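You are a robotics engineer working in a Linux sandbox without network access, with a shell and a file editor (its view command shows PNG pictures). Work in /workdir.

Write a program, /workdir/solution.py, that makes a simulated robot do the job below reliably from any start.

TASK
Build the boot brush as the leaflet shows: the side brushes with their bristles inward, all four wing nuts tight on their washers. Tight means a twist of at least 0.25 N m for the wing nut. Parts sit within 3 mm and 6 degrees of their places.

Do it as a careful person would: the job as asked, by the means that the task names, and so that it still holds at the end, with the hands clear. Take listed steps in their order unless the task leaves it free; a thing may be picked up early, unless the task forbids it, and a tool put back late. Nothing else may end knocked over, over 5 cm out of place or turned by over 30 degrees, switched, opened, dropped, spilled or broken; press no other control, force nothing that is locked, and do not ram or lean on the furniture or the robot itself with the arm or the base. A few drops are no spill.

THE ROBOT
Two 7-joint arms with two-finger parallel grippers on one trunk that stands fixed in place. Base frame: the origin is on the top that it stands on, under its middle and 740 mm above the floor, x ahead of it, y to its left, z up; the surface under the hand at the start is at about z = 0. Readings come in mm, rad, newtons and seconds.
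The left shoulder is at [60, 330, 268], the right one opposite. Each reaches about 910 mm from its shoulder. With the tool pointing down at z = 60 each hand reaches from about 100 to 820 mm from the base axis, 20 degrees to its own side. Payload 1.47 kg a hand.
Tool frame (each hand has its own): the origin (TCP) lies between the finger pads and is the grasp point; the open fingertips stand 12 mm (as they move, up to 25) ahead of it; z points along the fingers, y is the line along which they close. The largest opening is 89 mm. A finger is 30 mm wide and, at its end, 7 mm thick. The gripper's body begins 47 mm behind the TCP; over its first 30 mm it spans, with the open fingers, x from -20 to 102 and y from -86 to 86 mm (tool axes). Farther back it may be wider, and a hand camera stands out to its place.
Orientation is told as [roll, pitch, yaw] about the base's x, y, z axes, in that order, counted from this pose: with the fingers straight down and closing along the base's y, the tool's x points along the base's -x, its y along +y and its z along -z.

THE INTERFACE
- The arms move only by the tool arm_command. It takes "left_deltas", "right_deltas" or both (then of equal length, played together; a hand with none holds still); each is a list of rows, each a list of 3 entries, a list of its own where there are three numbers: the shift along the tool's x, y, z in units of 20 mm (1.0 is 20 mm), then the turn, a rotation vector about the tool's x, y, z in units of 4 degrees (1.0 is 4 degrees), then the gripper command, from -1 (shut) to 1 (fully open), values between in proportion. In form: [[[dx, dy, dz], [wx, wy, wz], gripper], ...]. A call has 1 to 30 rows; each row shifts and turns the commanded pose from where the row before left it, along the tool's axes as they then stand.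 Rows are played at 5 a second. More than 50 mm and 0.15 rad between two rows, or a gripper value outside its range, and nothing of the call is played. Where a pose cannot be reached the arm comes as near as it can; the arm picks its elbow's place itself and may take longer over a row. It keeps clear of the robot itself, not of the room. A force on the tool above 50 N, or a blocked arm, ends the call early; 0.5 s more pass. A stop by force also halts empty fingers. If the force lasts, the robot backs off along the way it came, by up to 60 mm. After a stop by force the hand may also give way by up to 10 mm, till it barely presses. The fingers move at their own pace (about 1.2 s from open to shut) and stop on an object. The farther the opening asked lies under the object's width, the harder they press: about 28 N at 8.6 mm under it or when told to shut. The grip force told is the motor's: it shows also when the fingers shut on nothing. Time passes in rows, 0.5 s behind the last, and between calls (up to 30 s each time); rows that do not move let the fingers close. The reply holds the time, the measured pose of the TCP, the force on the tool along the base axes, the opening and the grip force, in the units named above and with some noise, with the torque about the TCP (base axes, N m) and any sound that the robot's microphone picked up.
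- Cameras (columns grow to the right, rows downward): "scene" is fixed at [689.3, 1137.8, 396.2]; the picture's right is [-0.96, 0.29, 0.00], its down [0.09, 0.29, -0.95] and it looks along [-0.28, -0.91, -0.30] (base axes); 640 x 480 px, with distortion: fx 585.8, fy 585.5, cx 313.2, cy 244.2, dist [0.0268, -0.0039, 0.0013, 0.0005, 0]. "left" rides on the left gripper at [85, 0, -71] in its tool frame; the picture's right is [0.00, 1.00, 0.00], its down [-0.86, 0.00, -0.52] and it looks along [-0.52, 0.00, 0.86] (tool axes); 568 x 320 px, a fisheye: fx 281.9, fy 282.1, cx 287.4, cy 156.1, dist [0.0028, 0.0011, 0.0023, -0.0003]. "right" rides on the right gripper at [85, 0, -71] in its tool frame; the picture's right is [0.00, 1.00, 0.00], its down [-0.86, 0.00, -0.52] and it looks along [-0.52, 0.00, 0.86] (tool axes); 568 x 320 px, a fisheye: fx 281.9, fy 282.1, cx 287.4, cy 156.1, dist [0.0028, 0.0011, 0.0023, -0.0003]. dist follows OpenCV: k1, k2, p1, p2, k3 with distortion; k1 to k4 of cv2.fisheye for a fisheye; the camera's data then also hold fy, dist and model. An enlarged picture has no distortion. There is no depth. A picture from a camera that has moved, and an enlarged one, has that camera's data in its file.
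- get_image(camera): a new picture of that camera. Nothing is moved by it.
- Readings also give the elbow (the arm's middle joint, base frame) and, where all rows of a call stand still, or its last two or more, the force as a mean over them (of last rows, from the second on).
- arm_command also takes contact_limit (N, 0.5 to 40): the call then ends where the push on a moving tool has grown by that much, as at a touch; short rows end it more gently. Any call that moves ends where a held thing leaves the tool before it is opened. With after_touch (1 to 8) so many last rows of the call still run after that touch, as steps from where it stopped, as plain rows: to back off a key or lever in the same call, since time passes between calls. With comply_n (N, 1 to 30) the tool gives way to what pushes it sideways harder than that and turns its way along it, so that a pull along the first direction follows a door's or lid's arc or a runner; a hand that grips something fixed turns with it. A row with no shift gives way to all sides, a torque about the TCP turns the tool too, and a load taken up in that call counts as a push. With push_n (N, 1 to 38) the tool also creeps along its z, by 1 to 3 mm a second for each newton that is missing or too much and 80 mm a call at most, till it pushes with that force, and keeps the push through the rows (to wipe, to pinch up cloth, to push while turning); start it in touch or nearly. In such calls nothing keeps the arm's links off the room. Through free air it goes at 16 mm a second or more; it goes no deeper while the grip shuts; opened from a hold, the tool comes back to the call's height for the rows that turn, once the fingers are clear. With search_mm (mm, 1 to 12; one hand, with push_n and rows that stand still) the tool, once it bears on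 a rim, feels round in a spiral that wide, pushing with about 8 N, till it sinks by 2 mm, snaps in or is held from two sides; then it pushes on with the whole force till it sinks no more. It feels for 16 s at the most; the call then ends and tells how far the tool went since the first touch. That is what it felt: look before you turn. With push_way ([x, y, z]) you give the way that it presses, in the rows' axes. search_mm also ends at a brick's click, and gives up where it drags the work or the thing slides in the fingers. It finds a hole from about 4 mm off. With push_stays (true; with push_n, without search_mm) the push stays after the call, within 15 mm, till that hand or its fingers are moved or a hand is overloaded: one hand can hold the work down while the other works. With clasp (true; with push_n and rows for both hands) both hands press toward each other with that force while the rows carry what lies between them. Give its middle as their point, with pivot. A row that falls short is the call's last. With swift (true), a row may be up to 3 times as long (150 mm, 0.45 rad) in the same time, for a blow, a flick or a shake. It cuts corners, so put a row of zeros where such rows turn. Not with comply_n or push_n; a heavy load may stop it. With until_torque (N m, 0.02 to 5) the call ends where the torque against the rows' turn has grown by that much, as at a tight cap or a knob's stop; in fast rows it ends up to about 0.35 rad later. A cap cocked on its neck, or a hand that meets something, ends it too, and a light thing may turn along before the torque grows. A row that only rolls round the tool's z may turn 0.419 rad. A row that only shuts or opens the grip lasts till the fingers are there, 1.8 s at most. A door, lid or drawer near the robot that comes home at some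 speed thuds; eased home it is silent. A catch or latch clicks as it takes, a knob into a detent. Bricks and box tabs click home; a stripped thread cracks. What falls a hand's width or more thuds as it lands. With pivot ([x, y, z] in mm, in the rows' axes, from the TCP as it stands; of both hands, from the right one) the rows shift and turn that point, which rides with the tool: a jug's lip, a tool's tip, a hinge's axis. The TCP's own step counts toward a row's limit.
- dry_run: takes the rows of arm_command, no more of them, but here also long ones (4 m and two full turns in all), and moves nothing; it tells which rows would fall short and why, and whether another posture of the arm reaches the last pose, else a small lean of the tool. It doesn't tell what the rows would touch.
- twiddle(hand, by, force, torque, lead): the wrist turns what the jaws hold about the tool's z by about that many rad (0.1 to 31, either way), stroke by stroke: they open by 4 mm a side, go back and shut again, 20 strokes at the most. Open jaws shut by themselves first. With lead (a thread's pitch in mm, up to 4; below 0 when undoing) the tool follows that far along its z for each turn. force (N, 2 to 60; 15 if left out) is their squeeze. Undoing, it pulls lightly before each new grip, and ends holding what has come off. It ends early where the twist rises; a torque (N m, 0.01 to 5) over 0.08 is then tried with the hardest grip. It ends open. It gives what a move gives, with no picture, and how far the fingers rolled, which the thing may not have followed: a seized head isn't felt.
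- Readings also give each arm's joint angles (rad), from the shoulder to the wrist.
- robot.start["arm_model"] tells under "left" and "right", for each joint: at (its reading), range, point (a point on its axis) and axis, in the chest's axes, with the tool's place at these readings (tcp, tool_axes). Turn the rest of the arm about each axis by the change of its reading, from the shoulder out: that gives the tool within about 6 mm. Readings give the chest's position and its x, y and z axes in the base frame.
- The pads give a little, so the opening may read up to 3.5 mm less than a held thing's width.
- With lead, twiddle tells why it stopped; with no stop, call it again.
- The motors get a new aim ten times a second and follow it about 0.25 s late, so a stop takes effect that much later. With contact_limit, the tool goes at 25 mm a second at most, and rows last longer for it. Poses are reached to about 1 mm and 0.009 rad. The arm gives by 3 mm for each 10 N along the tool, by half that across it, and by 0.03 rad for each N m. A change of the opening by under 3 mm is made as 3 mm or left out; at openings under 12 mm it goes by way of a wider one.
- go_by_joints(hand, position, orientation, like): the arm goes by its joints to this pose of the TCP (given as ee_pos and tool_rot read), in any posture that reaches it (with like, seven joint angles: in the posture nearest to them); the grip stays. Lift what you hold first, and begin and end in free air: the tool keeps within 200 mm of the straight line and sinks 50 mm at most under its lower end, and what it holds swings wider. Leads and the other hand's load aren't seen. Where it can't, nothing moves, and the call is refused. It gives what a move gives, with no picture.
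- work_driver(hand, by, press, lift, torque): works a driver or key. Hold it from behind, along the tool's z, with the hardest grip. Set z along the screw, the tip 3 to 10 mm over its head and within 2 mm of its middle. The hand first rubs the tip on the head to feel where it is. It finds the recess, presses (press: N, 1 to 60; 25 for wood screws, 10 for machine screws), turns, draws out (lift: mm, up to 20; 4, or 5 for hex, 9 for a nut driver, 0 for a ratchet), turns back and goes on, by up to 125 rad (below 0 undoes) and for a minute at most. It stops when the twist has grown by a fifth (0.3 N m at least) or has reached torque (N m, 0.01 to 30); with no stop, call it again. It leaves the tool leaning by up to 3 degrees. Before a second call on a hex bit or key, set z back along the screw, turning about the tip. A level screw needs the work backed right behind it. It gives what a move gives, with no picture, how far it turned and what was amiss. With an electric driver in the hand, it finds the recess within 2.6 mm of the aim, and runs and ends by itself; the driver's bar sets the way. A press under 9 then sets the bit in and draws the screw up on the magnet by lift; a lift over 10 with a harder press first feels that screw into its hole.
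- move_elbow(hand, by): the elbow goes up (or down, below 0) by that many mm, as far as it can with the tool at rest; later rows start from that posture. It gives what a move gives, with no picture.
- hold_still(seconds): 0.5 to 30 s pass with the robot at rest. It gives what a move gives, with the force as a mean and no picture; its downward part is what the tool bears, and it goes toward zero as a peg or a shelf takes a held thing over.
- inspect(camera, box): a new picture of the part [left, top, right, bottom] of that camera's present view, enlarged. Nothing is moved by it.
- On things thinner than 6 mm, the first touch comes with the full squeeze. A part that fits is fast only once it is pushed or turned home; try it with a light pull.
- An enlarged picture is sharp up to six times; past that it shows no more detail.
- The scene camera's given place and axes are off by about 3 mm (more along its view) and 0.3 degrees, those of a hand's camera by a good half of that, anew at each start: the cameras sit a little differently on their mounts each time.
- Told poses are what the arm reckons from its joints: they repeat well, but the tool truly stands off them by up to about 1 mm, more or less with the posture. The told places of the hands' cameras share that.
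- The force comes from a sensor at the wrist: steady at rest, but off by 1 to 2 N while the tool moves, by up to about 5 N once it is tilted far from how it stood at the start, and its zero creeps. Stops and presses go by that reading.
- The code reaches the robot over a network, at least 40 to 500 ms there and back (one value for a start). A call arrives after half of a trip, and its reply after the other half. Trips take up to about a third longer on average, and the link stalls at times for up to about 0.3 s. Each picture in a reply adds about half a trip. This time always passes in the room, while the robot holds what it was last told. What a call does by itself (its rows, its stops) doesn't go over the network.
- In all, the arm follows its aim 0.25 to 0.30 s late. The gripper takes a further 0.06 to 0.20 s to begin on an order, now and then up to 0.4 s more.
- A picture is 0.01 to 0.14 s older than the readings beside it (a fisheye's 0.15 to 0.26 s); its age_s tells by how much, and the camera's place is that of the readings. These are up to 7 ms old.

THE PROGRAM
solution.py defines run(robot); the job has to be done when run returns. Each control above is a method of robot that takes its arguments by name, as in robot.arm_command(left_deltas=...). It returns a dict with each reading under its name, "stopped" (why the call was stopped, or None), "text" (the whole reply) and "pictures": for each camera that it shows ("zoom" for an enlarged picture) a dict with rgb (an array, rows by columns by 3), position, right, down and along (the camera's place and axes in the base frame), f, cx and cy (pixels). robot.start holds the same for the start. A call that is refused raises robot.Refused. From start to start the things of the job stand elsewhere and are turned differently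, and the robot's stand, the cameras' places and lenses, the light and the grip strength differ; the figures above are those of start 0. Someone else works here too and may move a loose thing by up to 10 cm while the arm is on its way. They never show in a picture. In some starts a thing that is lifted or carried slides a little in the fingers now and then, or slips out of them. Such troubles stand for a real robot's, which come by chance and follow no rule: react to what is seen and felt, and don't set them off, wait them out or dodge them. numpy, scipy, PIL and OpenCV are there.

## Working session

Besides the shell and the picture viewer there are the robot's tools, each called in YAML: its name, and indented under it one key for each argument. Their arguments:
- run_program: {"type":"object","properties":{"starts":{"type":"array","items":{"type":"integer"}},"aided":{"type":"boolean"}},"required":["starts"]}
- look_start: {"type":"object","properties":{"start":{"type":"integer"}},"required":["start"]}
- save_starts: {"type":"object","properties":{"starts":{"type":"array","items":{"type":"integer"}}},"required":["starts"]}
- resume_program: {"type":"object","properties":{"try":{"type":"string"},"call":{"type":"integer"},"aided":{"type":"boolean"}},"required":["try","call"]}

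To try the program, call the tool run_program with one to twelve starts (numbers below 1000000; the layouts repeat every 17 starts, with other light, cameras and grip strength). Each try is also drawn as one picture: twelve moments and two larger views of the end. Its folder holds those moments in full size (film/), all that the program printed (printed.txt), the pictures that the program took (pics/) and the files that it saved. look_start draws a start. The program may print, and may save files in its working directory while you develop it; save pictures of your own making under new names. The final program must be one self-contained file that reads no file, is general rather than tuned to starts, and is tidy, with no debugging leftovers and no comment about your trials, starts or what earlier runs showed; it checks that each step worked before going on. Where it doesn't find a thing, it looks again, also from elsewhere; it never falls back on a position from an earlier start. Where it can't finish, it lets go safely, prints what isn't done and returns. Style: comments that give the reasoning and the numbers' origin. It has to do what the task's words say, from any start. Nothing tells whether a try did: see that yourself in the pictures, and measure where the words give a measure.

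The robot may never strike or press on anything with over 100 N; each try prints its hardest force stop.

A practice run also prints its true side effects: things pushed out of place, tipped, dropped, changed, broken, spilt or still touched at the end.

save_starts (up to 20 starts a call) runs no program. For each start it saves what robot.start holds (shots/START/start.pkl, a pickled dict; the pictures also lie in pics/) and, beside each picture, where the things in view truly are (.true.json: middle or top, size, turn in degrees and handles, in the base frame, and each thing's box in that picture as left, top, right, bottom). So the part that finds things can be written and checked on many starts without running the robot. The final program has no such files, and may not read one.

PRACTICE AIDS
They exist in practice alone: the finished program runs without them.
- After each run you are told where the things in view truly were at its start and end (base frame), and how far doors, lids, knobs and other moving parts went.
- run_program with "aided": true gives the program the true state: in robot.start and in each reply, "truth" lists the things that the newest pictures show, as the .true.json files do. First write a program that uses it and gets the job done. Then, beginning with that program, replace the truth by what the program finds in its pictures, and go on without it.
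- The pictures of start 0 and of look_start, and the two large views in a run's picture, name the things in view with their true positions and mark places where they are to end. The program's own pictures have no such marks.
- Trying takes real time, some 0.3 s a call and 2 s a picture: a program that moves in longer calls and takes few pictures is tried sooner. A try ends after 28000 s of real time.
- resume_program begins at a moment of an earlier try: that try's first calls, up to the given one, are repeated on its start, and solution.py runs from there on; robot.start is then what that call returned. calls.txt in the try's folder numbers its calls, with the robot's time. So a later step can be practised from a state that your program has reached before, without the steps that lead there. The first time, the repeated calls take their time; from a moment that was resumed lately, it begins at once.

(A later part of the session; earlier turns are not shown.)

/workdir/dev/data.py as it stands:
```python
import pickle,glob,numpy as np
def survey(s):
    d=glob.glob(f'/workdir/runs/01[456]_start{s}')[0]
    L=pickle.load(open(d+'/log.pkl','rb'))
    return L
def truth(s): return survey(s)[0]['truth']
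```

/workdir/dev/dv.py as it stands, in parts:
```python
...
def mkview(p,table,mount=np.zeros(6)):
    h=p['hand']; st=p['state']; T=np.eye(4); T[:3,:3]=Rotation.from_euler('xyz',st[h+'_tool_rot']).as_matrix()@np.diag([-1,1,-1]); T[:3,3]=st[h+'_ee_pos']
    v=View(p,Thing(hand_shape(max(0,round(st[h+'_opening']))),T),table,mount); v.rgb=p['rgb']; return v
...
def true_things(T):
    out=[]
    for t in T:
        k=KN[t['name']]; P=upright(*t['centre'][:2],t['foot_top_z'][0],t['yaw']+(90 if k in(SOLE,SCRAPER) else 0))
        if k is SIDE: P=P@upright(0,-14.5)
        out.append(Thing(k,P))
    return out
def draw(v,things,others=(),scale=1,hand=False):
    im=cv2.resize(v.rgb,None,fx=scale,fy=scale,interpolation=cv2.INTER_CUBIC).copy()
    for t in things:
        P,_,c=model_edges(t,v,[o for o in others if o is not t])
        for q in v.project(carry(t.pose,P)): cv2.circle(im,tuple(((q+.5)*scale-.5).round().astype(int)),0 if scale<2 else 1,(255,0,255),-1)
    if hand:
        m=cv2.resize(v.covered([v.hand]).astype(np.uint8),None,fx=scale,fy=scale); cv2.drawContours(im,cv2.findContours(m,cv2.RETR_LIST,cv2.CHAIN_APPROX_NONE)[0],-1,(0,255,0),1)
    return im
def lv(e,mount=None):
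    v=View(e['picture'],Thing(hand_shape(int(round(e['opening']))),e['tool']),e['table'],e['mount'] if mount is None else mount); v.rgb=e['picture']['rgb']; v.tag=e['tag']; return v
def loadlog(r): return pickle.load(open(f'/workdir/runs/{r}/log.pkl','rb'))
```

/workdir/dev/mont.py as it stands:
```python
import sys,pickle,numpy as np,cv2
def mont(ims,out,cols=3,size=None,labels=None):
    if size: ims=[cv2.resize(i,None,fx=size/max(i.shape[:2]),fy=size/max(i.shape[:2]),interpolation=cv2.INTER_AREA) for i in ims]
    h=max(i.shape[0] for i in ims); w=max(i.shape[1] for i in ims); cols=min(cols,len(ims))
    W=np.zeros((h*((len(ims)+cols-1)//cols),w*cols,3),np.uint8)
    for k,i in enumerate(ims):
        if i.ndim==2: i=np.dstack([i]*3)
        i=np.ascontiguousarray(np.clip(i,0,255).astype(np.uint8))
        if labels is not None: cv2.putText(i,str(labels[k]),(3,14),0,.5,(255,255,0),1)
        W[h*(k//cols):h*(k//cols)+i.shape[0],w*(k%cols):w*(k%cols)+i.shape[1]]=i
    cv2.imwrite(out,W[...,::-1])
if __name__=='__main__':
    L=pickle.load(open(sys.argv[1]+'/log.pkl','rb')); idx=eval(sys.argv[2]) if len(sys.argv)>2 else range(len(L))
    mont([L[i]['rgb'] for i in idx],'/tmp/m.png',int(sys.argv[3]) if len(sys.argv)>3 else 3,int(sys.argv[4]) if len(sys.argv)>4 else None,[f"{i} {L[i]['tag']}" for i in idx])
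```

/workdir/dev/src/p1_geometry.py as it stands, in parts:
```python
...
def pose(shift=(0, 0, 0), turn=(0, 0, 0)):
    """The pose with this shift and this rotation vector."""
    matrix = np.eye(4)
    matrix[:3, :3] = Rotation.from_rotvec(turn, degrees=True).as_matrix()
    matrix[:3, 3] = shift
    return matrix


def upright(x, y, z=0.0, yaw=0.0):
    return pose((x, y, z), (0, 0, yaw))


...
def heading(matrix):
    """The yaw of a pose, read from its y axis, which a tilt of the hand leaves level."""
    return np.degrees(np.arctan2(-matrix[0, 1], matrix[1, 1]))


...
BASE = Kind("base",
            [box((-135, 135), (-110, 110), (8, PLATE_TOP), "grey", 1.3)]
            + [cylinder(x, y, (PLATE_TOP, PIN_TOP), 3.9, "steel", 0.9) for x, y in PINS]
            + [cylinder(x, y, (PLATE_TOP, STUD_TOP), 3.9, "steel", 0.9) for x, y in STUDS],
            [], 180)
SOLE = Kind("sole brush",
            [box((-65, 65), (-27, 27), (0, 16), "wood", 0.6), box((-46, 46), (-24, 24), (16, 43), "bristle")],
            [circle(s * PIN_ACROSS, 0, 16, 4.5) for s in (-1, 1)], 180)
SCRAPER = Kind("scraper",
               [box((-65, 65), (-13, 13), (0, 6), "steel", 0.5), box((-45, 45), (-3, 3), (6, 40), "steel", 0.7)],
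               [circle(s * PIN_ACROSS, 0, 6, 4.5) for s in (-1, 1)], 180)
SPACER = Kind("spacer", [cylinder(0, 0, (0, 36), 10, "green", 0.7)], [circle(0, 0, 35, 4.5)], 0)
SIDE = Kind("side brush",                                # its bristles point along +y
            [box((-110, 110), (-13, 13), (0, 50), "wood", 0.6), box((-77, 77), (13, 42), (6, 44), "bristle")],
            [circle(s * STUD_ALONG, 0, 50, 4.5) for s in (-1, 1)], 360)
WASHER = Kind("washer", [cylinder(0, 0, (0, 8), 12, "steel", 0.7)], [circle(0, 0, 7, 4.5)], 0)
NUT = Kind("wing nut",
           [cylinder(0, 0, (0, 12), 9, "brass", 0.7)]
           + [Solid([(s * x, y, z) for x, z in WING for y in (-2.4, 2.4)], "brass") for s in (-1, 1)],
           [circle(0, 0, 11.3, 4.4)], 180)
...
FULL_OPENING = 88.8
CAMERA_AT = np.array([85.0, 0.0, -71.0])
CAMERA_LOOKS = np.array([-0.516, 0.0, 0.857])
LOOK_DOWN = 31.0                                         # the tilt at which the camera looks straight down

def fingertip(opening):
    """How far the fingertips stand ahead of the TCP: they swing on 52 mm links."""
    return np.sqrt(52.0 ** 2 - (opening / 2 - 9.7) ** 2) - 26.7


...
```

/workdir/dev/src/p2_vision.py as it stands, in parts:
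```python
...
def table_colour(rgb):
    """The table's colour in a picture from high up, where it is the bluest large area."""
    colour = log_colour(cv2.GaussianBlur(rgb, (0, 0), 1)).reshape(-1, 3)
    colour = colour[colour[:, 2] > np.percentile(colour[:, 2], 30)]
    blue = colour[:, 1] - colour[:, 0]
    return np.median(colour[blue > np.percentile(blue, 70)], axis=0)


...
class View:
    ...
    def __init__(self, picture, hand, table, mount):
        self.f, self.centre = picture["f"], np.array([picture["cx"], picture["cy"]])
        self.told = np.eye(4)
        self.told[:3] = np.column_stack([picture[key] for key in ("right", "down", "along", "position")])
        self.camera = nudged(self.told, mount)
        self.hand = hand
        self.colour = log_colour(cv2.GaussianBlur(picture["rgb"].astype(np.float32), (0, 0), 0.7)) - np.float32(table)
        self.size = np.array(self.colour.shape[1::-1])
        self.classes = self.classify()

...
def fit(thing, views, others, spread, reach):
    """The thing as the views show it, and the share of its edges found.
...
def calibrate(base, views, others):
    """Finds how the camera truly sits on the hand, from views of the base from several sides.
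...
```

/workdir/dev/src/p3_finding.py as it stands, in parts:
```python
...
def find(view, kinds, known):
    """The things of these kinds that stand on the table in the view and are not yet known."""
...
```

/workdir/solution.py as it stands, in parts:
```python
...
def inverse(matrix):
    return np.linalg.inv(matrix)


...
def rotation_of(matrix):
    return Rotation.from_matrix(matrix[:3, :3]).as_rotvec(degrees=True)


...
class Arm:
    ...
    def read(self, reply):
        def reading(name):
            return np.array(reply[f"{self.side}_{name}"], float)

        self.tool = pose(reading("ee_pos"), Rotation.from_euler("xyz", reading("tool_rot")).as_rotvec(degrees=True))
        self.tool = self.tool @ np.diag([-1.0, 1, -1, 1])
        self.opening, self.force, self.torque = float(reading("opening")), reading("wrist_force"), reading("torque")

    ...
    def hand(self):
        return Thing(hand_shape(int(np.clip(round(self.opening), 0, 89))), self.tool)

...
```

```bash
cd /workdir; cat > /tmp/b.py <<'E'
exec(open('/workdir/dev/dv.py').read())
for s in (0,5):
    L=survey(s)
    for i in range(1,21):
        p=L[i]; v=mkview(p,np.zeros(3)); c=inverse(v.hand.pose)@v.told
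        print(s,i,p['hand'],c[:3,3],rotation_of(c))
L=loadlog('018_start17')
for e in L[:12]:
    v=lv(e); c=inverse(v.hand.pose)@v.told; print(e['tag'],c[:3,3],rotation_of(c))
E
python3 /tmp/b.py; sed -n 1,40p runs/016_start10/solution.py
```

```text
0 1 left [ 84.99   0.41 -71.9 ] [-24.39 -24.41  87.54]
0 2 left [ 84.99   0.41 -71.9 ] [-24.39 -24.42  87.53]
0 3 left [ 85.31   0.19 -71.46] [-24.45 -24.38  87.58]
0 4 left [ 85.4    0.19 -71.41] [-24.45 -24.38  87.58]
0 5 left [ 84.75   0.33 -71.92] [-24.37 -24.31  87.55]
0 6 left [ 84.83   0.3  -71.87] [-24.37 -24.31  87.55]
0 7 left [ 85.1    0.32 -71.8 ] [-24.36 -24.43  87.46]
0 8 left [ 84.94   0.36 -71.97] [-24.28 -24.36  87.5 ]
0 9 left [ 84.99   0.43 -71.55] [-24.38 -24.47  87.52]
0 10 left [ 85.27   0.22 -71.63] [-24.47 -24.44  87.42]
0 11 right [ 83.32   1.92 -71.49] [-24.42 -24.32  87.65]
0 12 right [ 83.27   2.05 -71.52] [-24.43 -24.32  87.66]
0 13 right [ 83.56   1.25 -71.16] [-24.32 -24.45  87.52]
0 14 right [ 83.48   1.29 -71.21] [-24.33 -24.44  87.53]
0 15 right [ 83.7    1.44 -71.66] [-24.38 -24.36  87.53]
0 16 right [ 83.66   1.35 -71.69] [-24.39 -24.35  87.53]
0 17 right [ 83.73   1.62 -71.38] [-24.41 -24.45  87.45]
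0 18 right [ 83.65   1.41 -71.1 ] [-24.46 -24.4   87.5 ]
0 19 right [ 83.54   1.22 -71.14] [-24.37 -24.4   87.54]
0 20 right [ 83.52   1.76 -71.34] [-24.43 -24.36  87.62]
5 1 left [ 85.47   0.17 -71.44] [-24.49 -24.48  87.56]
5 2 left [ 85.47   0.17 -71.44] [-24.49 -24.48  87.56]
5 3 left [ 85.22   0.38 -71.76] [-24.41 -24.45  87.52]
5 4 left [ 85.41   0.38 -71.88] [-24.39 -24.44  87.53]
5 5 left [ 85.37   0.2  -71.84] [-24.44 -24.42  87.5 ]
5 6 left [ 85.37   0.2  -71.84] [-24.42 -24.43  87.5 ]
5 7 left [ 85.     0.28 -71.52] [-24.41 -24.36  87.48]
5 8 left [ 85.11   0.1  -71.87] [-24.43 -24.26  87.5 ]
5 9 left [ 85.07   0.22 -71.76] [-24.36 -24.47  87.59]
5 10 left [ 84.84   0.51 -71.9 ] [-24.47 -24.38  87.49]
5 11 right [ 83.61   1.86 -71.32] [-24.3  -24.5   87.62]
5 12 right [ 83.62   1.96 -71.31] [-24.31 -24.5   87.63]
5 13 right [ 83.75   1.28 -71.28] [-24.39 -24.49  87.55]
5 14 right [ 83.75   1.28 -71.28] [-24.39 -24.49  87.55]
5 15 right [ 83.61   1.15 -71.37] [-24.45 -24.49  87.55]
5 16 right [ 83.62   1.07 -71.48] [-24.45 -24.48  87.53]
5 17 right [ 83.76   1.71 -71.44] [-24.43 -24.41  87.53]
5 18 right [ 83.49   1.44 -71.25] [-24.51 -24.39  87.55]
5 19 right [ 83.6    1.58 -71.25] [-24.36 -24.37  87.6 ]
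5 20 right [ 83.34   1.52 -71.4 ] [-24.39 -24.27  87.62]
c [ 85.19   0.22 -71.74] [-24.33 -24.32  87.55]
c [ 85.02   0.44 -71.25] [-24.49 -24.44  87.61]
c [ 84.91   0.57 -71.97] [-24.29 -24.4   87.65]
c [ 84.65   0.76 -72.07] [-24.51 -24.36  87.68]
c [ 84.97   0.45 -72.03] [-24.43 -24.32  87.69]
wing nut [ 85.34   0.57 -71.53] [-24.4  -24.52  87.68]
wing nut [ 85.11   0.32 -72.15] [-24.3  -24.45  87.68]
wing nut [ 85.09   0.32 -72.1 ] [-24.4  -24.32  87.67]
wing nut [ 85.05   0.46 -71.98] [-24.46 -24.39  87.66]
wing nut [ 85.26   0.14 -72.16] [-24.42 -24.41  87.62]
wing nut [ 84.52   0.4  -71.51] [-24.36 -24.39  87.66]
thick washer [ 85.34   0.33 -71.7 ] [-24.39 -24.42  87.62]
import numpy as np, pickle, time
from scipy.spatial.transform import Rotation as Ro
np.set_printoptions(precision=2,suppress=True,linewidth=150)
R0=np.diag([-1.,1,-1])
def Rz(a): return Ro.from_rotvec([0,0,a]).as_matrix()
def down(yaw,tilt=0): return Rz(np.radians(yaw))@R0@Ro.from_rotvec([0,np.radians(tilt),0]).as_matrix()
class B:
    def __init__(s,robot):
        s.r=robot; s.last=robot.start; s.g={h:robot.start[h+'_opening']/88.8*2-1 for h in('left','right')}; s.log=[]
    def call(s,name,**k):
        r=getattr(s.r,name)(**k)
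        if 'left_ee_pos' in r: s.last=r
        return r
    def pose(s,h): return np.array(s.last[h+'_ee_pos']),Ro.from_euler('xyz',s.last[h+'_tool_rot']).as_matrix()@R0
    def rows(s,h,p,R,step=40,g=None,ang=.14):
        p0,Rc=s.pose(h); p=np.array(p,float)
        if R is None: R=Rc
        w=Ro.from_matrix(Rc.T@R).as_rotvec()
        n=int(max(1,np.ceil(np.linalg.norm(p-p0)/step),np.ceil(np.linalg.norm(w)/ang)))
        rows=[]
        for i in range(n):
            rows.append([list(Rc.T@(p-p0)/n/20),list(np.degrees(w/n)/4),float(np.clip(s.g[h],-1,1))])
            Rc=Rc@Ro.from_rotvec(w/n).as_matrix()
        return rows
    def move(s,h,p,R=None,step=40,open=None,**k):
        if open is not None: s.g[h]=open/88.8*2-1
        rows=s.rows(h,p,R,step)
        for i in range(0,len(rows),30):
            r=s.call('arm_command',**{h+'_deltas':rows[i:i+30]},**k)
            if r['stopped']: print('STOP',r['stopped']); break
        return r
    def grip(s,h,open):
        s.g[h]=open/88.8*2-1
        return s.call('arm_command',**{h+'_deltas':[[[0,0,0],[0,0,0],s.g[h]]]})
    def pic(s,h,box=None,tag=''):
        if box is not None:
            W,H=(640,480) if h=='scene' else (568,320)
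            box=np.array(box,float)
            for i,m in((0,W),(1,H)):
                box[[i,i+2]]+=max(0,-box[i])-max(0,box[i+2]-m)
```

```bash
cd /workdir; cat start0/pics/000_right.json; echo; cat start0/pics/000_left.json; echo; cat > /tmp/b.py <<'E'
exec(open('/workdir/dev/dv.py').read())
NOM=np.eye(4); NOM[:3,:3]=np.c_[(0,1,0),np.cross(CAMERA_LOOKS,(0,1,0)),CAMERA_LOOKS]; NOM[:3,:3]/=np.linalg.norm(NOM[:3,:3],axis=0); NOM[:3,3]=CAMERA_AT
for s in (0,3,5,8,12):
    L=survey(s); T=true_things(truth(s))
    for h,first,idx in(('left',6,(6,7,8,9,10)),('right',16,(16,17,18,19,20))):
      for mode in (0,1):
        tab=table_colour(L[first]['rgb']); V=[mkview(L[i],tab) for i in idx]
        if mode:
            for v in V: v.told=v.hand.pose@NOM; v.camera=v.told
        b=find(V[0],[BASE],[])[0]
        mount,base,share=calibrate(b,V,[])
        R=np.array([(inverse(base.pose)@fit(base,[v],[],(2,2,2,0,0,.5),3)[0].pose)[:3,3] for v in V])
        print(s,h,mode,mount,'rms',np.sqrt((R**2).mean(0)),'err',base.pose[:2,3]-T[0].pose[:2,3])
E
python3 /tmp/b.py
```

```text
{"position": [373.9, 70.5, 325.8], "right": [0.0004, 1.0, -0.0009], "down": [0.8569, 0.0002, 0.5155], "along": [0.5155, -0.001, -0.8569], "f": 281.9, "cx": 287.4, "cy": 156.1, "fy": 282.1, "dist": [0.0028, 0.0011, 0.0023, -0.0003], "model": "fisheye", "age_s": 0.202}
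{"position": [326.5, 491.8, 370.5], "right": [-0.0031, 1.0, -0.001], "down": [0.8557, 0.0032, 0.5175], "along": [0.5175, 0.0007, -0.8557], "f": 281.9, "cx": 287.4, "cy": 156.1, "fy": 282.1, "dist": [0.0028, 0.0011, 0.0023, -0.0003], "model": "fisheye", "age_s": 0.196}
0 left 0 [-0.28  1.4  -3.18 -0.06 -0.09  0.1 ] rms [0.4  0.21 0.51] err [-0.17 -0.49]
0 left 1 [-0.16  2.18 -4.02 -0.07 -0.06 -0.03] rms [0.38 0.18 0.33] err [-0.06 -0.33]
0 right 0 [-2.86 -1.15 -0.98  0.05 -0.11 -0.21] rms [0.05 0.25 0.26] err [-0.97 -0.99]
0 right 1 [-1.44  0.4  -0.48 -0.01 -0.08 -0.27] rms [0.19 0.23 0.4 ] err [-0.79 -1.05]
3 left 0 [-1.    0.59 -1.52  0.11  0.03 -0.28] rms [0.46 0.16 0.44] err [ 0.02 -0.3 ]
3 left 1 [-0.27  0.84 -2.19  0.01 -0.03 -0.31] rms [0.48 0.22 0.4 ] err [ 0.13 -1.1 ]
3 right 0 [-1.69 -3.12 -1.26  0.1   0.09 -0.24] rms [0.24 0.16 0.66] err [-0.13  0.83]
3 right 1 [ 0.12 -1.12 -0.95  0.11  0.04 -0.25] rms [0.24 0.13 0.37] err [ 0.01 -0.09]
5 left 0 [-1.47  1.79  0.72  0.05  0.05 -0.08] rms [0.17 0.19 0.47] err [-0.16 -0.16]
5 left 1 [-0.7   2.3   0.06  0.01  0.   -0.19] rms [0.27 0.13 0.33] err [ 0.2  -0.12]
5 right 0 [-1.9  -2.68 -0.61  0.13  0.09 -0.43] rms [0.08 0.17 0.26] err [-0.41 -0.65]
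5 right 1 [-0.02 -1.64  0.06 -0.02  0.05 -0.24] rms [0.22 0.25 0.42] err [-0.08 -0.7 ]
8 left 0 [-1.1   1.65 -0.36  0.11 -0.   -0.19] rms [0.25 0.22 0.73] err [-1.23  0.48]
8 left 1 [-0.81  1.69 -1.04 -0.02  0.01 -0.04] rms [0.23 0.14 0.64] err [-0.42 -0.4 ]
8 right 0 [-0.91 -0.4   0.59  0.03  0.08 -0.68] rms [0.51 0.14 1.27] err [-0.88  1.03]
8 right 1 [ 0.53  1.07  0.8  -0.03  0.06 -0.38] rms [0.19 0.32 0.72] err [-0.06  0.29]
12 left 0 [-1.04  0.75  1.54  0.15 -0.14  0.14] rms [0.3  0.14 0.78] err [-1.9  -0.26]
12 left 1 [-0.5   1.24  0.77  0.11 -0.21  0.23] rms [0.28 0.14 0.61] err [-1.43 -0.44]
12 right 0 [-1.16 -0.92 -0.52 -0.02  0.12 -0.09] rms [0.15 0.25 0.35] err [-0.95  0.92]
12 right 1 [ 0.33  0.53 -0.31 -0.14  0.08  0.18] rms [0.11 0.11 0.24] err [-0.66  0.39]
```

```bash
cd /workdir; for r in 010 011 012 013; do echo "#### $r"; awk '/^def run/{p=1} p' runs/${r}_start0/solution.py | head -70; done; echo; cat runs/013_start0/printed.txt | cut -c1-190 | head -70
```

```text
#### 010
def run(robot):
    robot.start.update(robot.hold_still(seconds=.5)); robot.start['pictures']=robot.get_image(camera='scene')['pictures']
    b=H(robot); h='left'
    def near(name,xy): return min(b.things(name),key=lambda t:np.hypot(t['centre'][0]-xy[0],t['centre'][1]-xy[1]))
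    def job(name,xy,yawof,width,z_tip,goal,gyaw,top,zrest,half=60,off=(0,0),tilt=0,drop=0,yaw0=None):
        print('=====',name)
        z=z_tip+tip(width)
        b.grip(h,width+12)
        for k in range(2):
            t=near(name,xy); yaw=t['yaw']+yawof if yaw0 is None else yaw0
            P=np.array([*t['centre'][:2],z])+down(yaw)@[*off,0]
            if k==0: b.over(h,P+[0,0,55],yaw,tilt)
            else: b.to(h,P+[0,0,55],yaw,still=1)
        b.zoomat(h,t['centre'],half,name+' pre')
        b.to(h,P,step=8,contact_limit=6); b.show(h,'at')
        b.grip(h,0); b.show(h,'grip')
        b.up(h,z+60,step=15,still=3); b.show(h,'lift')
        b.zoomat(h,np.array(t['centre'])+[0,0,60],half,name+' held')
        G=goal+down(gyaw)@[*off,0]
        b.over(h,[G[0],G[1],top+z+5],gyaw,tilt); b.show(h,'over')
        b.zoomat(h,[goal[0],goal[1],top+5],half,name+' over'); b.zoomat('scene',[goal[0],goal[1],top+5],40,name+' over')
        r=b.up(h,zrest+z+drop-1,step=1.5,contact_limit=5); b.show(h,'ins %.1f'%(b.last[h+'_ee_pos'][2]-z))
        b.zoomat('scene',[goal[0],goal[1],top],40,name+' in')
        if name=='wing nut': return z
        b.grip(h,width+6); b.show(h,'open'); b.up(h,b.c[h][0][2]+70,step=15)
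        b.zoomat(h,[goal[0],goal[1],zrest+15],half,name+' done'); print(near(name,goal))
    try:
        G=C+95*U+92*V
        job('thick washer',(506,547),0,24,1.5,G,-135,131,108,47,yaw0=-135)
        z=job('wing nut',(708,455),0,18,1.5,G,-10,131,120,47)
    except robot.Refused as e: print('refused',e)
    b.save()
#### 011
def run(robot):
    robot.start.update(robot.hold_still(seconds=.5)); robot.start['pictures']=robot.get_image(camera='scene')['pictures']
    b=H(robot); h='left'
    def nut(): print('     ',[(t['centre'],t['yaw'],t['tilt']) for t in b.last['truth'] if t['name']=='wing nut'])
    def spin(deg,dz=0,per=20,**k):
        n=int(np.ceil(abs(deg)/per))
        r=b.call('arm_command',left_deltas=[[[0,0,dz/n/20],[0,0,deg/n/4],b.g[h]]]*n,**k); b.show(h,'spin %d'%deg); nut()
        if r['stopped']: print('STOP',r['stopped'])
        return r
    try:
        for i in range(3): spin(110,push_n=4,until_torque=.15)
        for i in range(16):
            b.grip(h,52); spin(-180,per=23); b.grip(h,0); b.show(h,'grip')
            r=spin(180,push_n=4,until_torque=.15)
            if r['stopped']: break
        b.zoomat('scene',C+95*U+92*V+[0,0,125],40,'nut')
        for i in range(10):
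            r=spin(6,per=2); 
            if abs(r['left_torque'][2])>.45: break
        b.grip(h,52); b.show(h); nut()
        b.zoomat('scene',C+95*U+92*V+[0,0,125],40,'nut')
        b.call('arm_command',left_deltas=[[[0,0,-1],[0,0,0],b.g[h]]]*3)
        b.zoomat(h,C+95*U+92*V+[0,0,125],47,'nut')
    except robot.Refused as e: print('refused',e)
    b.save()
#### 012
def run(robot):
    robot.start.update(robot.hold_still(seconds=.5)); robot.start['pictures']=robot.get_image(camera='scene')['pictures']
    b=H(robot); h='left'
    def spin(deg,dz=0,per=20,**k):
        n=int(np.ceil(abs(deg)/per))
        r=b.call('arm_command',left_deltas=[[[0,0,dz/n/20],[0,0,deg/n/4],b.g[h]]]*n,**k)
        if deg>0: print(r['time_s'],'spin',deg,r['left_ee_pos'],np.degrees(r['left_tool_rot'][2]).round(1),r['left_wrist_force'],r['left_torque'],r['left_opening'],[(t['centre'],t['yaw'],t['tilt']) for t in b.last['truth'] if t['name']=='wing nut'])
        if r['stopped']: print('STOP',r['stopped'])
        return r
    try:
        b.call('arm_command',left_deltas=[[[0,0,.05],[0,0,0],-1]])
        for i in range(3): spin(110,1.25*110/360,until_torque=.15)
        r=b.call('arm_command',left_deltas=[[[0,0,-.025],[0,0,0],-1]]*4+[[[0,0,0],[0,0,0],-1]]*2); b.show(h,'pull')
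        for i in range(16):
            b.grip(h,52); spin(-180,per=23); b.grip(h,0)
            r=spin(180,.625,until_torque=.2)
            if r['stopped']: break
        b.zoomat('scene',C+95*U+92*V+[0,0,125],40,'nut')
        for i in range(20):
            r=spin(3,per=1.5); 
            if abs(r['left_torque'][2])>.55: break
        b.grip(h,52); b.show(h)
        b.zoomat('scene',C+95*U+92*V+[0,0,125],40,'nut')
        b.call('arm_command',left_deltas=[[[0,0,-1],[0,0,0],b.g[h]]]*3)
        b.zoomat(h,C+95*U+92*V+[0,0,125],47,'nut')
    except robot.Refused as e: print('refused',e)
    b.save()
#### 013
def run(robot):
    robot.start.update(robot.hold_still(seconds=.5))
    b=H(robot); h='left'
    def spin(deg,dz=0,per=20,**k):
        n=int(np.ceil(abs(deg)/per))
        r=b.call('arm_command',left_deltas=[[[0,0,dz/n/20],[0,0,deg/n/4],b.g[h]]]*n,**k)
        if deg>0: print(r['time_s'],'spin',deg,r['left_ee_pos'],np.degrees(r['left_tool_rot'][2]).round(1),r['left_wrist_force'],r['left_torque'],r['left_opening'],r['left_gripper_force'],[(t['centre'],t['yaw'],t['tilt']) for t in b.last['truth'] if t['name']=='wing nut'],[l for l in r['text'].split('\n') if not l.startswith(('left','right','chest','time_s','stopped in'))])
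        if r['stopped']: print('STOP',r['stopped'])
        return r
    try:
        b.grip(h,52); spin(-180,-2,per=23); b.grip(h,21)
        spin(180); b.grip(h,52); spin(-205,per=23); b.grip(h,21)
        spin(205,per=10,until_torque=.15)
        b.grip(h,52); spin(-205,per=23); b.grip(h,21)
        spin(60,per=5,until_torque=.15)
        for i in range(30):
            r=spin(4,per=2)
            if abs(r['left_torque'][2])>.2: break
        for i in range(14):
            r=spin(1.5,per=2)
            if abs(r['left_torque'][2])>1.5: break
        b.grip(h,52); b.show(h)
        b.call('arm_command',left_deltas=[[[0,0,-1],[0,0,0],b.g[h]]]*3)
    except robot.Refused as e: print('refused',e)
    b.save()

328.2 spin 180 [409.3, 361.8, 144.1] 19.8 [-1.9, 0.6, 0.1] [0.06, 0.02, 0.04] 21.2 0.6 [([409.0, 362.0, 128.0], -133.0, 0)] []
338.6 spin 205 [408.9, 362.0, 144.4] 20.2 [0.0, 0.1, 0.4] [0.02, 0.02, 0.04] 21.6 1.3 [([409.0, 362.0, 127.0], 48.0, 0)] []
347.2 spin 60 [409.2, 362.3, 144.1] 165.0 [0.1, -0.4, 0.2] [0.01, 0.0, 0.04] 22.0 1.1 [([409.0, 362.0, 127.0], 13.0, 0)] []
348.3 spin 4 [409.1, 362.2, 144.5] 161.1 [-0.1, 0.1, 0.1] [0.04, 0.0, 0.04] 22.0 0.7 [([409.0, 362.0, 127.0], 10.0, 0)] []
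349.4 spin 4 [409.0, 362.2, 144.4] 157.3 [-0.1, -0.3, 0.3] [0.0, -0.03, 0.03] 22.0 1.2 [([409.0, 362.0, 127.0], 6.0, 0)] []
350.4 spin 4 [409.2, 362.2, 144.4] 153.4 [-0.1, -0.5, 0.1] [0.01, 0.03, 0.03] 22.0 0.8 [([409.0, 362.0, 127.0], 2.0, 0)] []
351.5 spin 4 [409.2, 362.2, 144.3] 149.2 [-0.1, 0.0, 0.2] [0.02, -0.02, 0.03] 22.0 1.1 [([409.0, 362.0, 127.0], -2.0, 0)] []
352.6 spin 4 [409.2, 362.2, 144.3] 145.0 [-0.2, -0.3, 0.3] [0.03, -0.02, 0.04] 22.0 0.5 [([409.0, 362.0, 127.0], -7.0, 0)] []
353.7 spin 4 [409.2, 362.2, 144.3] 141.1 [0.1, -0.6, 0.2] [0.01, 0.0, 0.04] 22.0 1.6 [([409.0, 362.0, 127.0], -10.0, 0)] []
354.8 spin 4 [409.1, 362.2, 144.3] 137.3 [0.0, -0.3, 0.2] [0.04, 0.0, 0.03] 22.0 0.7 [([409.0, 362.0, 127.0], -14.0, 0)] []
355.9 spin 4 [409.1, 362.1, 144.3] 133.1 [-0.1, 0.2, 0.1] [0.01, 0.0, 0.04] 22.0 1.0 [([409.0, 362.0, 127.0], -18.0, 0)] []
356.9 spin 4 [409.1, 362.2, 144.2] 129.2 [-0.1, -0.6, 0.2] [0.03, -0.03, 0.04] 22.0 1.5 [([409.0, 362.0, 127.0], -22.0, 0)] []
358.8 spin 4 [409.0, 362.3, 144.1] 125.1 [0.0, -0.1, 0.1] [0.0, 0.02, 0.0] 20.8 0.0 [([409.0, 362.0, 127.0], -34.0, 0)] []
359.9 spin 4 [408.9, 362.0, 144.8] 121.1 [0.1, -0.2, 0.3] [0.02, 0.02, -0.01] 20.8 0.1 [([409.0, 362.0, 127.0], -34.0, 0)] []
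360.9 spin 4 [409.1, 362.2, 144.3] 117.2 [0.0, -0.3, 0.5] [0.03, -0.01, 0.07] 22.0 2.3 [([409.0, 362.0, 127.0], -34.0, 0)] []
362.0 spin 4 [409.1, 362.2, 144.2] 113.3 [0.1, -0.5, 0.2] [-0.01, 0.02, 0.13] 22.4 2.7 [([409.0, 362.0, 127.0], -37.0, 0)] []
363.1 spin 4 [409.1, 362.2, 144.2] 109.3 [0.0, 0.0, 0.2] [0.02, -0.01, 0.19] 22.4 3.9 [([409.0, 362.0, 127.0], -41.0, 0)] []
364.7 spin 4 [409.1, 362.1, 144.2] 105.0 [-0.1, -0.2, 0.1] [0.02, -0.02, 0.0] 20.8 0.0 [([409.0, 362.0, 127.0], -50.0, 0)] []
365.8 spin 4 [409.0, 362.3, 144.1] 101.4 [-0.2, -0.3, 0.1] [0.01, 0.0, 0.08] 22.0 2.2 [([409.0, 362.0, 127.0], -50.0, 0)] []
367.6 spin 4 [409.1, 362.2, 144.2] 97.0 [-0.1, -0.1, 0.1] [0.01, -0.02, 0.0] 24.0 1.3 [([409.0, 362.0, 127.0], -56.0, 0)] []
369.4 spin 4 [409.0, 362.4, 144.2] 94.2 [-0.7, -0.7, 0.3] [0.01, -0.04, 0.83] 20.8 23.9 [([409.0, 362.0, 127.0], -58.0, 0)] []
370.8 spin 1.5 [408.9, 362.5, 144.2] 93.0 [-0.7, -0.7, 0.6] [0.03, 0.0, 0.88] 21.6 26.1 [([409.0, 362.0, 127.0], -58.0, 0)] []
372.4 spin 1.5 [409.0, 362.4, 144.2] 91.1 [-0.4, -0.5, 0.3] [0.0, -0.03, 0.58] 22.8 16.7 [([409.0, 362.0, 127.0], -59.0, 0)] []
373.2 spin 1.5 [408.9, 362.5, 144.2] 90.1 [-0.6, -0.7, 0.3] [-0.03, -0.01, 0.91] 23.2 17.3 [([409.0, 362.0, 127.0], -59.0, 0)] []
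374.1 spin 1.5 [409.0, 362.5, 144.1] 88.9 [-0.7, -0.7, 0.3] [0.03, 0.02, 1.02] 24.0 18.6 [([409.0, 362.0, 127.0], -59.0, 0)] []
375.5 spin 1.5 [409.1, 362.4, 144.0] 87.4 [0.4, -1.8, 0.1] [-0.06, -0.03, 0.81] 24.4 17.3 [([409.0, 362.0, 127.0], -60.0, 0)] []
376.9 spin 1.5 [409.1, 362.6, 144.0] 85.7 [-3.3, 0.1, 1.5] [0.05, 0.03, 0.85] 25.2 17.3 [([409.0, 362.0, 127.0], -61.0, 0)] []
379.2 spin 1.5 [409.2, 362.4, 143.9] 83.7 [0.2, -0.5, 0.1] [-0.08, -0.06, 0.78] 26.0 16.6 [([409.0, 362.0, 127.0], -62.0, 0)] []
380.1 spin 1.5 [409.0, 363.3, 144.3] 82.4 [-1.1, 2.8, 0.1] [0.02, -0.04, 0.63] 26.4 17.9 [([409.0, 362.0, 127.0], -62.0, 0)] []
381.9 spin 1.5 [409.1, 363.7, 144.4] 80.5 [-2.2, 3.8, 0.1] [0.02, -0.04, 0.6] 26.8 16.6 [([409.0, 362.0, 127.0], -63.0, 0)] []
382.7 spin 1.5 [409.1, 363.8, 144.4] 79.7 [-1.3, 6.2, 0.2] [0.04, -0.04, 0.65] 27.2 17.0 [([409.0, 362.0, 127.0], -63.0, 0)] []
383.6 spin 1.5 [408.9, 364.1, 144.2] 78.2 [-0.8, 6.0, 0.2] [0.05, -0.04, 0.71] 27.6 19.0 [([409.0, 362.0, 127.0], -63.0, 0)] []
385.0 spin 1.5 [409.0, 364.6, 144.2] 76.5 [-0.9, 5.7, 0.1] [0.16, 0.0, 0.61] 28.0 18.0 [([409.0, 362.0, 127.0], -63.0, 0)] []
385.9 spin 1.5 [409.4, 364.8, 144.6] 75.3 [-0.3, 7.4, 0.1] [0.1, -0.06, 0.7] 28.4 19.2 [([409.0, 362.0, 127.0], -64.0, 0)] []
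386.8 spin 1.5 [409.5, 365.1, 144.6] 73.9 [0.1, 7.6, 0.1] [0.13, 0.0, 0.71] 28.8 19.9 [([409.0, 362.0, 127.0], -64.0, 0)] []
 389.2 [408.8, 366.6, 144.6] [0.2 4.5 1.4] rot [ 0.1 -0.7 75.1] F [0.0, -0.3, 0.1] T [0.03, 0.0, 0.01] op 51.6 0.0 []
```

```bash
cd /workdir; cat runs/010_start0/printed.txt | cut -c1-170 | head -40; echo ...; cat runs/012_start0/printed.txt | cut -c1-170 | tail -42
```

```text
===== thick washer
at 201.7 [506.2, 547.9, 27.4] [0.2  0.9  0.65] rot [  -0.2    0.  -134.8] F [0.3, -0.3, 0.1] T [0.03, 0.03, 0.01] op 35.6 0.1 []
grip 203.2 [506.3, 547.8, 27.2] [0.3  0.8  0.45] rot [  -0.2    0.  -134.9] F [0.2, -0.2, 0.3] T [0.04, 0.04, 0.01] op 23.2 27.9 []
lift 205.3 [506.2, 547.3, 88.5] [0.2  0.3  1.75] rot [  -0.2    0.  -134.9] F [0.1, -0.1, -0.1] T [0.01, 0.02, 0.02] op 23.2 28.3 []
over 210.2 [408.8, 362.0, 163.0] [-0.32 -0.23  0.25] rot [  -0.1    0.3 -135. ] F [-0.1, -0.4, 0.0] T [0.06, -0.01, 0.01] op 23.2 28.1 []
ins 109.0 215.4 [409.5, 362.4, 135.7] [0.38 0.17 1.95] rot [  -0.1    0.2 -135. ] F [-0.1, -0.2, 2.7] T [0.02, 0.07, 0.0] op 23.2 27.5 []
open 216.7 [409.2, 362.1, 133.8] [ 0.08 -0.13  0.05] rot [  -0.1    0.2 -135. ] F [0.0, -0.3, 0.2] T [0.03, 0.02, 0.0] op 30.0 0.0 []
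{'name': 'thick washer', 'centre': [409.0, 362.0, 112.0], 'size': [24.0, 23.0, 8.0], 'yaw': -133.0, 'tilt': 0, 'foot_top_z': [108.0, 116.0]}
===== wing nut
at 230.9 [708.2, 454.6, 26.6] [ 0.2 -0.4 -0.2] rot [  -0.2    0.2 -121.9] F [-0.1, -0.3, 0.2] T [0.04, 0.0, 0.01] op 30.0 0.0 []
grip 232.4 [708.4, 454.6, 27.0] [ 0.4 -0.4  0.2] rot [  -0.1    0.2 -121.9] F [0.0, -0.2, 0.4] T [0.02, -0.01, 0.01] op 18.0 27.5 []
lift 234.4 [708.3, 454.6, 87.3] [ 0.3 -0.4  0.5] rot [  -0.1    0.2 -121.9] F [-0.1, -0.1, -0.2] T [0.02, -0.02, 0.01] op 18.0 27.7 []
over 241.1 [408.6, 361.8, 162.0] [-0.52 -0.43 -0.8 ] rot [  0.4   0.  -10.1] F [0.0, -0.2, 0.0] T [0.02, -0.01, 0.01] op 18.0 28.0 []
STOP stopped in row 11 (left hand): the force on the tool changed by as much as was asked; the commanded pose now l
ins 124.2 244.4 [409.5, 361.9, 151.0] [ 0.38 -0.33  0.  ] rot [  0.3   0.  -10.1] F [-0.3, 0.0, 0.8] T [-0.02, 0.0, 0.0] op 18.0 28.3 []
...
248.8 spin 110 [408.9, 361.8, 150.3] -120.1 [-1.6, -0.6, 3.1] [0.0, 0.05, 0.04] 18.0 [([409.0, 362.0, 134.0], -120.0, 0)]
250.7 spin 110 [409.0, 362.4, 149.9] 129.7 [-3.8, 1.0, 4.2] [0.01, 0.04, 0.03] 18.0 [([409.0, 362.0, 134.0], 130.0, 0)]
252.6 spin 110 [409.3, 362.4, 149.4] 19.8 [-0.9, -0.1, 3.1] [0.0, 0.0, 0.03] 18.0 [([409.0, 362.0, 133.0], 20.0, 0)]
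pull 254.5 [409.3, 362.4, 149.4] [-0.1  0.5 -1.4] rot [ 0.1 -0.2 19.8] F [0.2, -0.2, 0.5] T [0.0, 0.0, -0.04] op 18.0 27.9 []
262.6 spin 180 [408.7, 361.8, 149.3] 19.7 [-2.4, 1.2, 1.1] [0.06, 0.08, 0.05] 18.0 [([409.0, 362.0, 133.0], -160.0, 0)]
270.5 spin 180 [409.2, 362.0, 148.6] 20.0 [-3.1, 1.0, 1.3] [0.04, 0.05, 0.02] 18.0 [([409.0, 362.0, 132.0], 21.0, 0)]
278.4 spin 180 [408.7, 362.1, 147.2] 19.8 [-3.0, 0.6, 1.3] [0.04, 0.04, 0.03] 18.0 [([409.0, 362.0, 132.0], -159.0, 0)]
286.4 spin 180 [408.9, 361.8, 146.5] 19.9 [-2.8, 0.2, 0.9] [0.04, 0.0, 0.04] 18.0 [([409.0, 362.0, 131.0], 21.0, 0)]
294.4 spin 180 [408.4, 361.9, 145.5] 19.7 [-3.5, -1.3, 1.7] [-0.05, 0.05, 0.04] 18.0 [([409.0, 362.0, 130.0], -158.0, 0)]
302.9 spin 180 [408.7, 362.2, 144.6] 20.0 [-2.7, 0.3, 0.9] [0.04, 0.01, 0.03] 18.0 [([409.0, 362.0, 130.0], 22.0, 0)]
310.8 spin 180 [408.9, 362.1, 143.5] 19.9 [-0.7, 0.3, 0.5] [-0.03, -0.04, 0.03] 18.0 [([409.0, 362.0, 129.0], -158.0, 0)]
318.7 spin 180 [408.5, 362.0, 143.3] 19.9 [-3.5, 1.0, 1.6] [0.02, 0.05, 0.02] 18.0 [([409.0, 362.0, 128.0], 24.0, 0)]
327.1 spin 180 [409.0, 362.2, 141.9] 20.1 [0.4, 0.6, 0.3] [-0.01, 0.01, 0.0] 18.0 [([409.0, 362.0, 128.0], -155.0, 0)]
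335.2 spin 180 [408.8, 362.0, 141.5] 19.7 [-2.9, 0.7, 1.5] [0.02, -0.04, 0.05] 16.8 [([409.0, 362.0, 127.0], 40.0, 0)]
342.6 spin 180 [409.6, 361.3, 141.5] 102.8 [1.0, -1.2, 0.6] [0.04, -0.02, -0.04] 18.0 [([409.0, 362.0, 127.0], -74.0, 0)]
STOP stopped in row 7 (left hand): the torque grew by the amount asked; the commanded pose is now the measured one
343.9 spin 3 [409.4, 361.7, 141.5] 99.8 [0.3, -0.1, 0.2] [0.03, -0.02, 0.05] 18.0 [([409.0, 362.0, 127.0], -74.0, 0)]
345.0 spin 3 [409.4, 361.7, 141.5] 96.8 [-0.1, 0.0, 0.6] [0.02, 0.0, 0.02] 17.6 [([409.0, 362.0, 127.0], -74.0, 0)]
346.1 spin 3 [409.4, 361.4, 141.5] 93.7 [0.1, -0.4, 0.2] [0.05, 0.0, -0.04] 17.6 [([409.0, 362.0, 127.0], -74.0, 0)]
347.2 spin 3 [409.1, 361.5, 141.5] 90.6 [-0.1, -0.1, 0.4] [0.0, 0.02, -0.03] 17.2 [([409.0, 362.0, 127.0], -74.0, 0)]
348.2 spin 3 [409.1, 361.6, 141.4] 87.8 [-0.3, -0.3, 0.2] [0.03, -0.02, -0.04] 16.8 [([409.0, 362.0, 127.0], -74.0, 0)]
349.3 spin 3 [409.1, 361.8, 141.4] 85.3 [0.1, -0.4, 0.5] [0.09, 0.06, 0.29] 16.8 [([409.0, 362.0, 127.0], -74.0, 0)]
350.4 spin 3 [409.2, 361.9, 141.4] 83.1 [0.1, -0.8, 0.4] [0.22, 0.09, 0.87] 17.6 [([409.0, 362.0, 127.0], -74.0, 0)]
 351.9 [409.2, 361.6, 141.4] [-0.2 -0.3 -9.4] rot [ 0.2 -0.1 81.5] F [-0.2, -0.2, 0.1] T [0.01, -0.03, 0.0] op 52.4 0.0 []
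```

```bash
cd /workdir; python3 - <<'E'
p='dev/src/p1_geometry.py'; s=open(p).read()
old=s[s.index('CAMERA_AT = '):s.index('def fingertip')]
new='''LOOK_DOWN = 31.1                                         # the tilt at which the camera looks straight down
CAMERA = pose((85, 0, -71), (0, -LOOK_DOWN, 0)) @ pose(turn=(0, 0, 90))      # axes: right, down, along


'''
s=s.replace(old,new); open(p,'w').write(s)
p='dev/src/p2_vision.py'; s=open(p).read()
old=s[s.index('        self.told = np.eye(4)'):s.index('        self.camera = nudged')]
s=s.replace(old,'        self.told = hand.pose @ CAMERA\n'); open(p,'w').write(s)
E
cat > /tmp/b.py <<'E'
exec(open('/workdir/dev/dv.py').read())
print(CAMERA)
L=loadlog('018_start17'); R=[]
for e in L:
    p=e['picture']; M=np.eye(4); M[:3]=np.column_stack([p[k] for k in('right','down','along','position')]); R.append(rotation_of(inverse(e['tool']@CAMERA)@M))
print(np.mean(R,0),np.std(R,0))
mount=np.array([-0.16,2.18,-4.02,-0.07,-0.06,-0.03]); tab=pickle.load(open('dev/cal.pkl','rb'))[0]['left'][0]
A=loadlog('008_start0'); B=loadlog('010_start0')
ims=[]
for Lg,idx,kind,tipz,y0 in((A,(1,2),SOLE,3,0),(A,(7,8),SCRAPER,18,0),(A,(13,14),SPACER,29,0),(A,(25,26),SIDE,3,14.5),(B,(1,2),WASHER,1.5,0),(B,(7,8),NUT,1.5,0)):
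  for i in idx:
    p=Lg[i]; v=mkview(p,tab,mount); T=v.hand.pose
    t=[t for t in true_things(p['truth']) if t.kind is kind]; t=min(t,key=lambda t:np.linalg.norm(t.pose[:3,3]-T[:3,3]))
    if kind in(SPACER,WASHER,NUT): t.pose=upright(*t.pose[:3,3],heading(T))
    if kind is NUT and i==7: t.pose=upright(*T[:2,3],T[2,3]-26.8,heading(T))
    f,share=fit(t,[v],[],(2,.7,1.5,.7,2,.7),4)
    d=inverse(t.pose)@f.pose; h=inverse(T)@f.pose
    print(kind.name,p['tag'],'vs truth',d[:3,3],rotation_of(d),'in hand',h[:3,3],round(share,2))
    ims.append(draw(v,[f],hand=True))
mont(ims,'/tmp/m.png',4,450)
E
python3 /tmp/b.py
```

```text
[[  0.    -0.86  -0.52  85.  ]
 [  1.     0.     0.     0.  ]
 [  0.    -0.52   0.86 -71.  ]
 [  0.     0.     0.     1.  ]]
[-0.03 -0.03  0.08] [0.06 0.05 0.05]
sole brush sole brush held vs truth [0.99 0.53 1.02] [-0.05 -1.29 -0.06] in hand [-0.15  0.1  23.78] 1.0
sole brush sole brush over vs truth [0.01 0.29 1.67] [-0.08 -0.6  -0.22] in hand [ 0.27 -0.04 23.73] 1.0
scraper mud scraper held vs truth [ 0.45  0.7  -0.21] [-0.05 -0.77 -0.21] in hand [-14.86  -0.07  39.83] 1.0
scraper mud scraper over vs truth [ 0.42 -0.11  0.6 ] [-0.01 -0.68 -0.14] in hand [-14.5   -0.03  39.63] 1.0
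spacer green spacer held vs truth [ 0.29 -0.93  0.03] [-0.5   0.23 -0.03] in hand [ 0.26 -0.29 55.97] 0.99
spacer green spacer over vs truth [ 0.92 -0.19  0.32] [-0.49  0.05  0.04] in hand [-0.15 -0.31 56.38] 0.98
side brush side brush held vs truth [0.01 0.01 0.22] [ 0.03 -0.46  0.09] in hand [  0.57 -14.72  52.51] 0.95
side brush side brush over vs truth [0.01 0.1  0.06] [-0.04 -0.66  0.02] in hand [ -0.62 -14.83  52.54] 0.95
washer thick washer held vs truth [ 0.44 -0.06  0.71] [ 0.08 -0.68  0.01] in hand [-0.8   0.12 26.79] 0.93
washer thick washer over vs truth [-0.08  0.63  1.43] [ 0.15 -0.38 -0.  ] in hand [-0.62  0.12 26.56] 0.95
wing nut wing nut held vs truth [ 0.45  0.06 -0.07] [ 0.4  -0.87  0.19] in hand [-0.56  0.11 26.87] 0.93
wing nut wing nut over vs truth [0.89 0.11 0.37] [ 0.41 -0.75 -0.32] in hand [-0.27  0.01 26.63] 0.96
```

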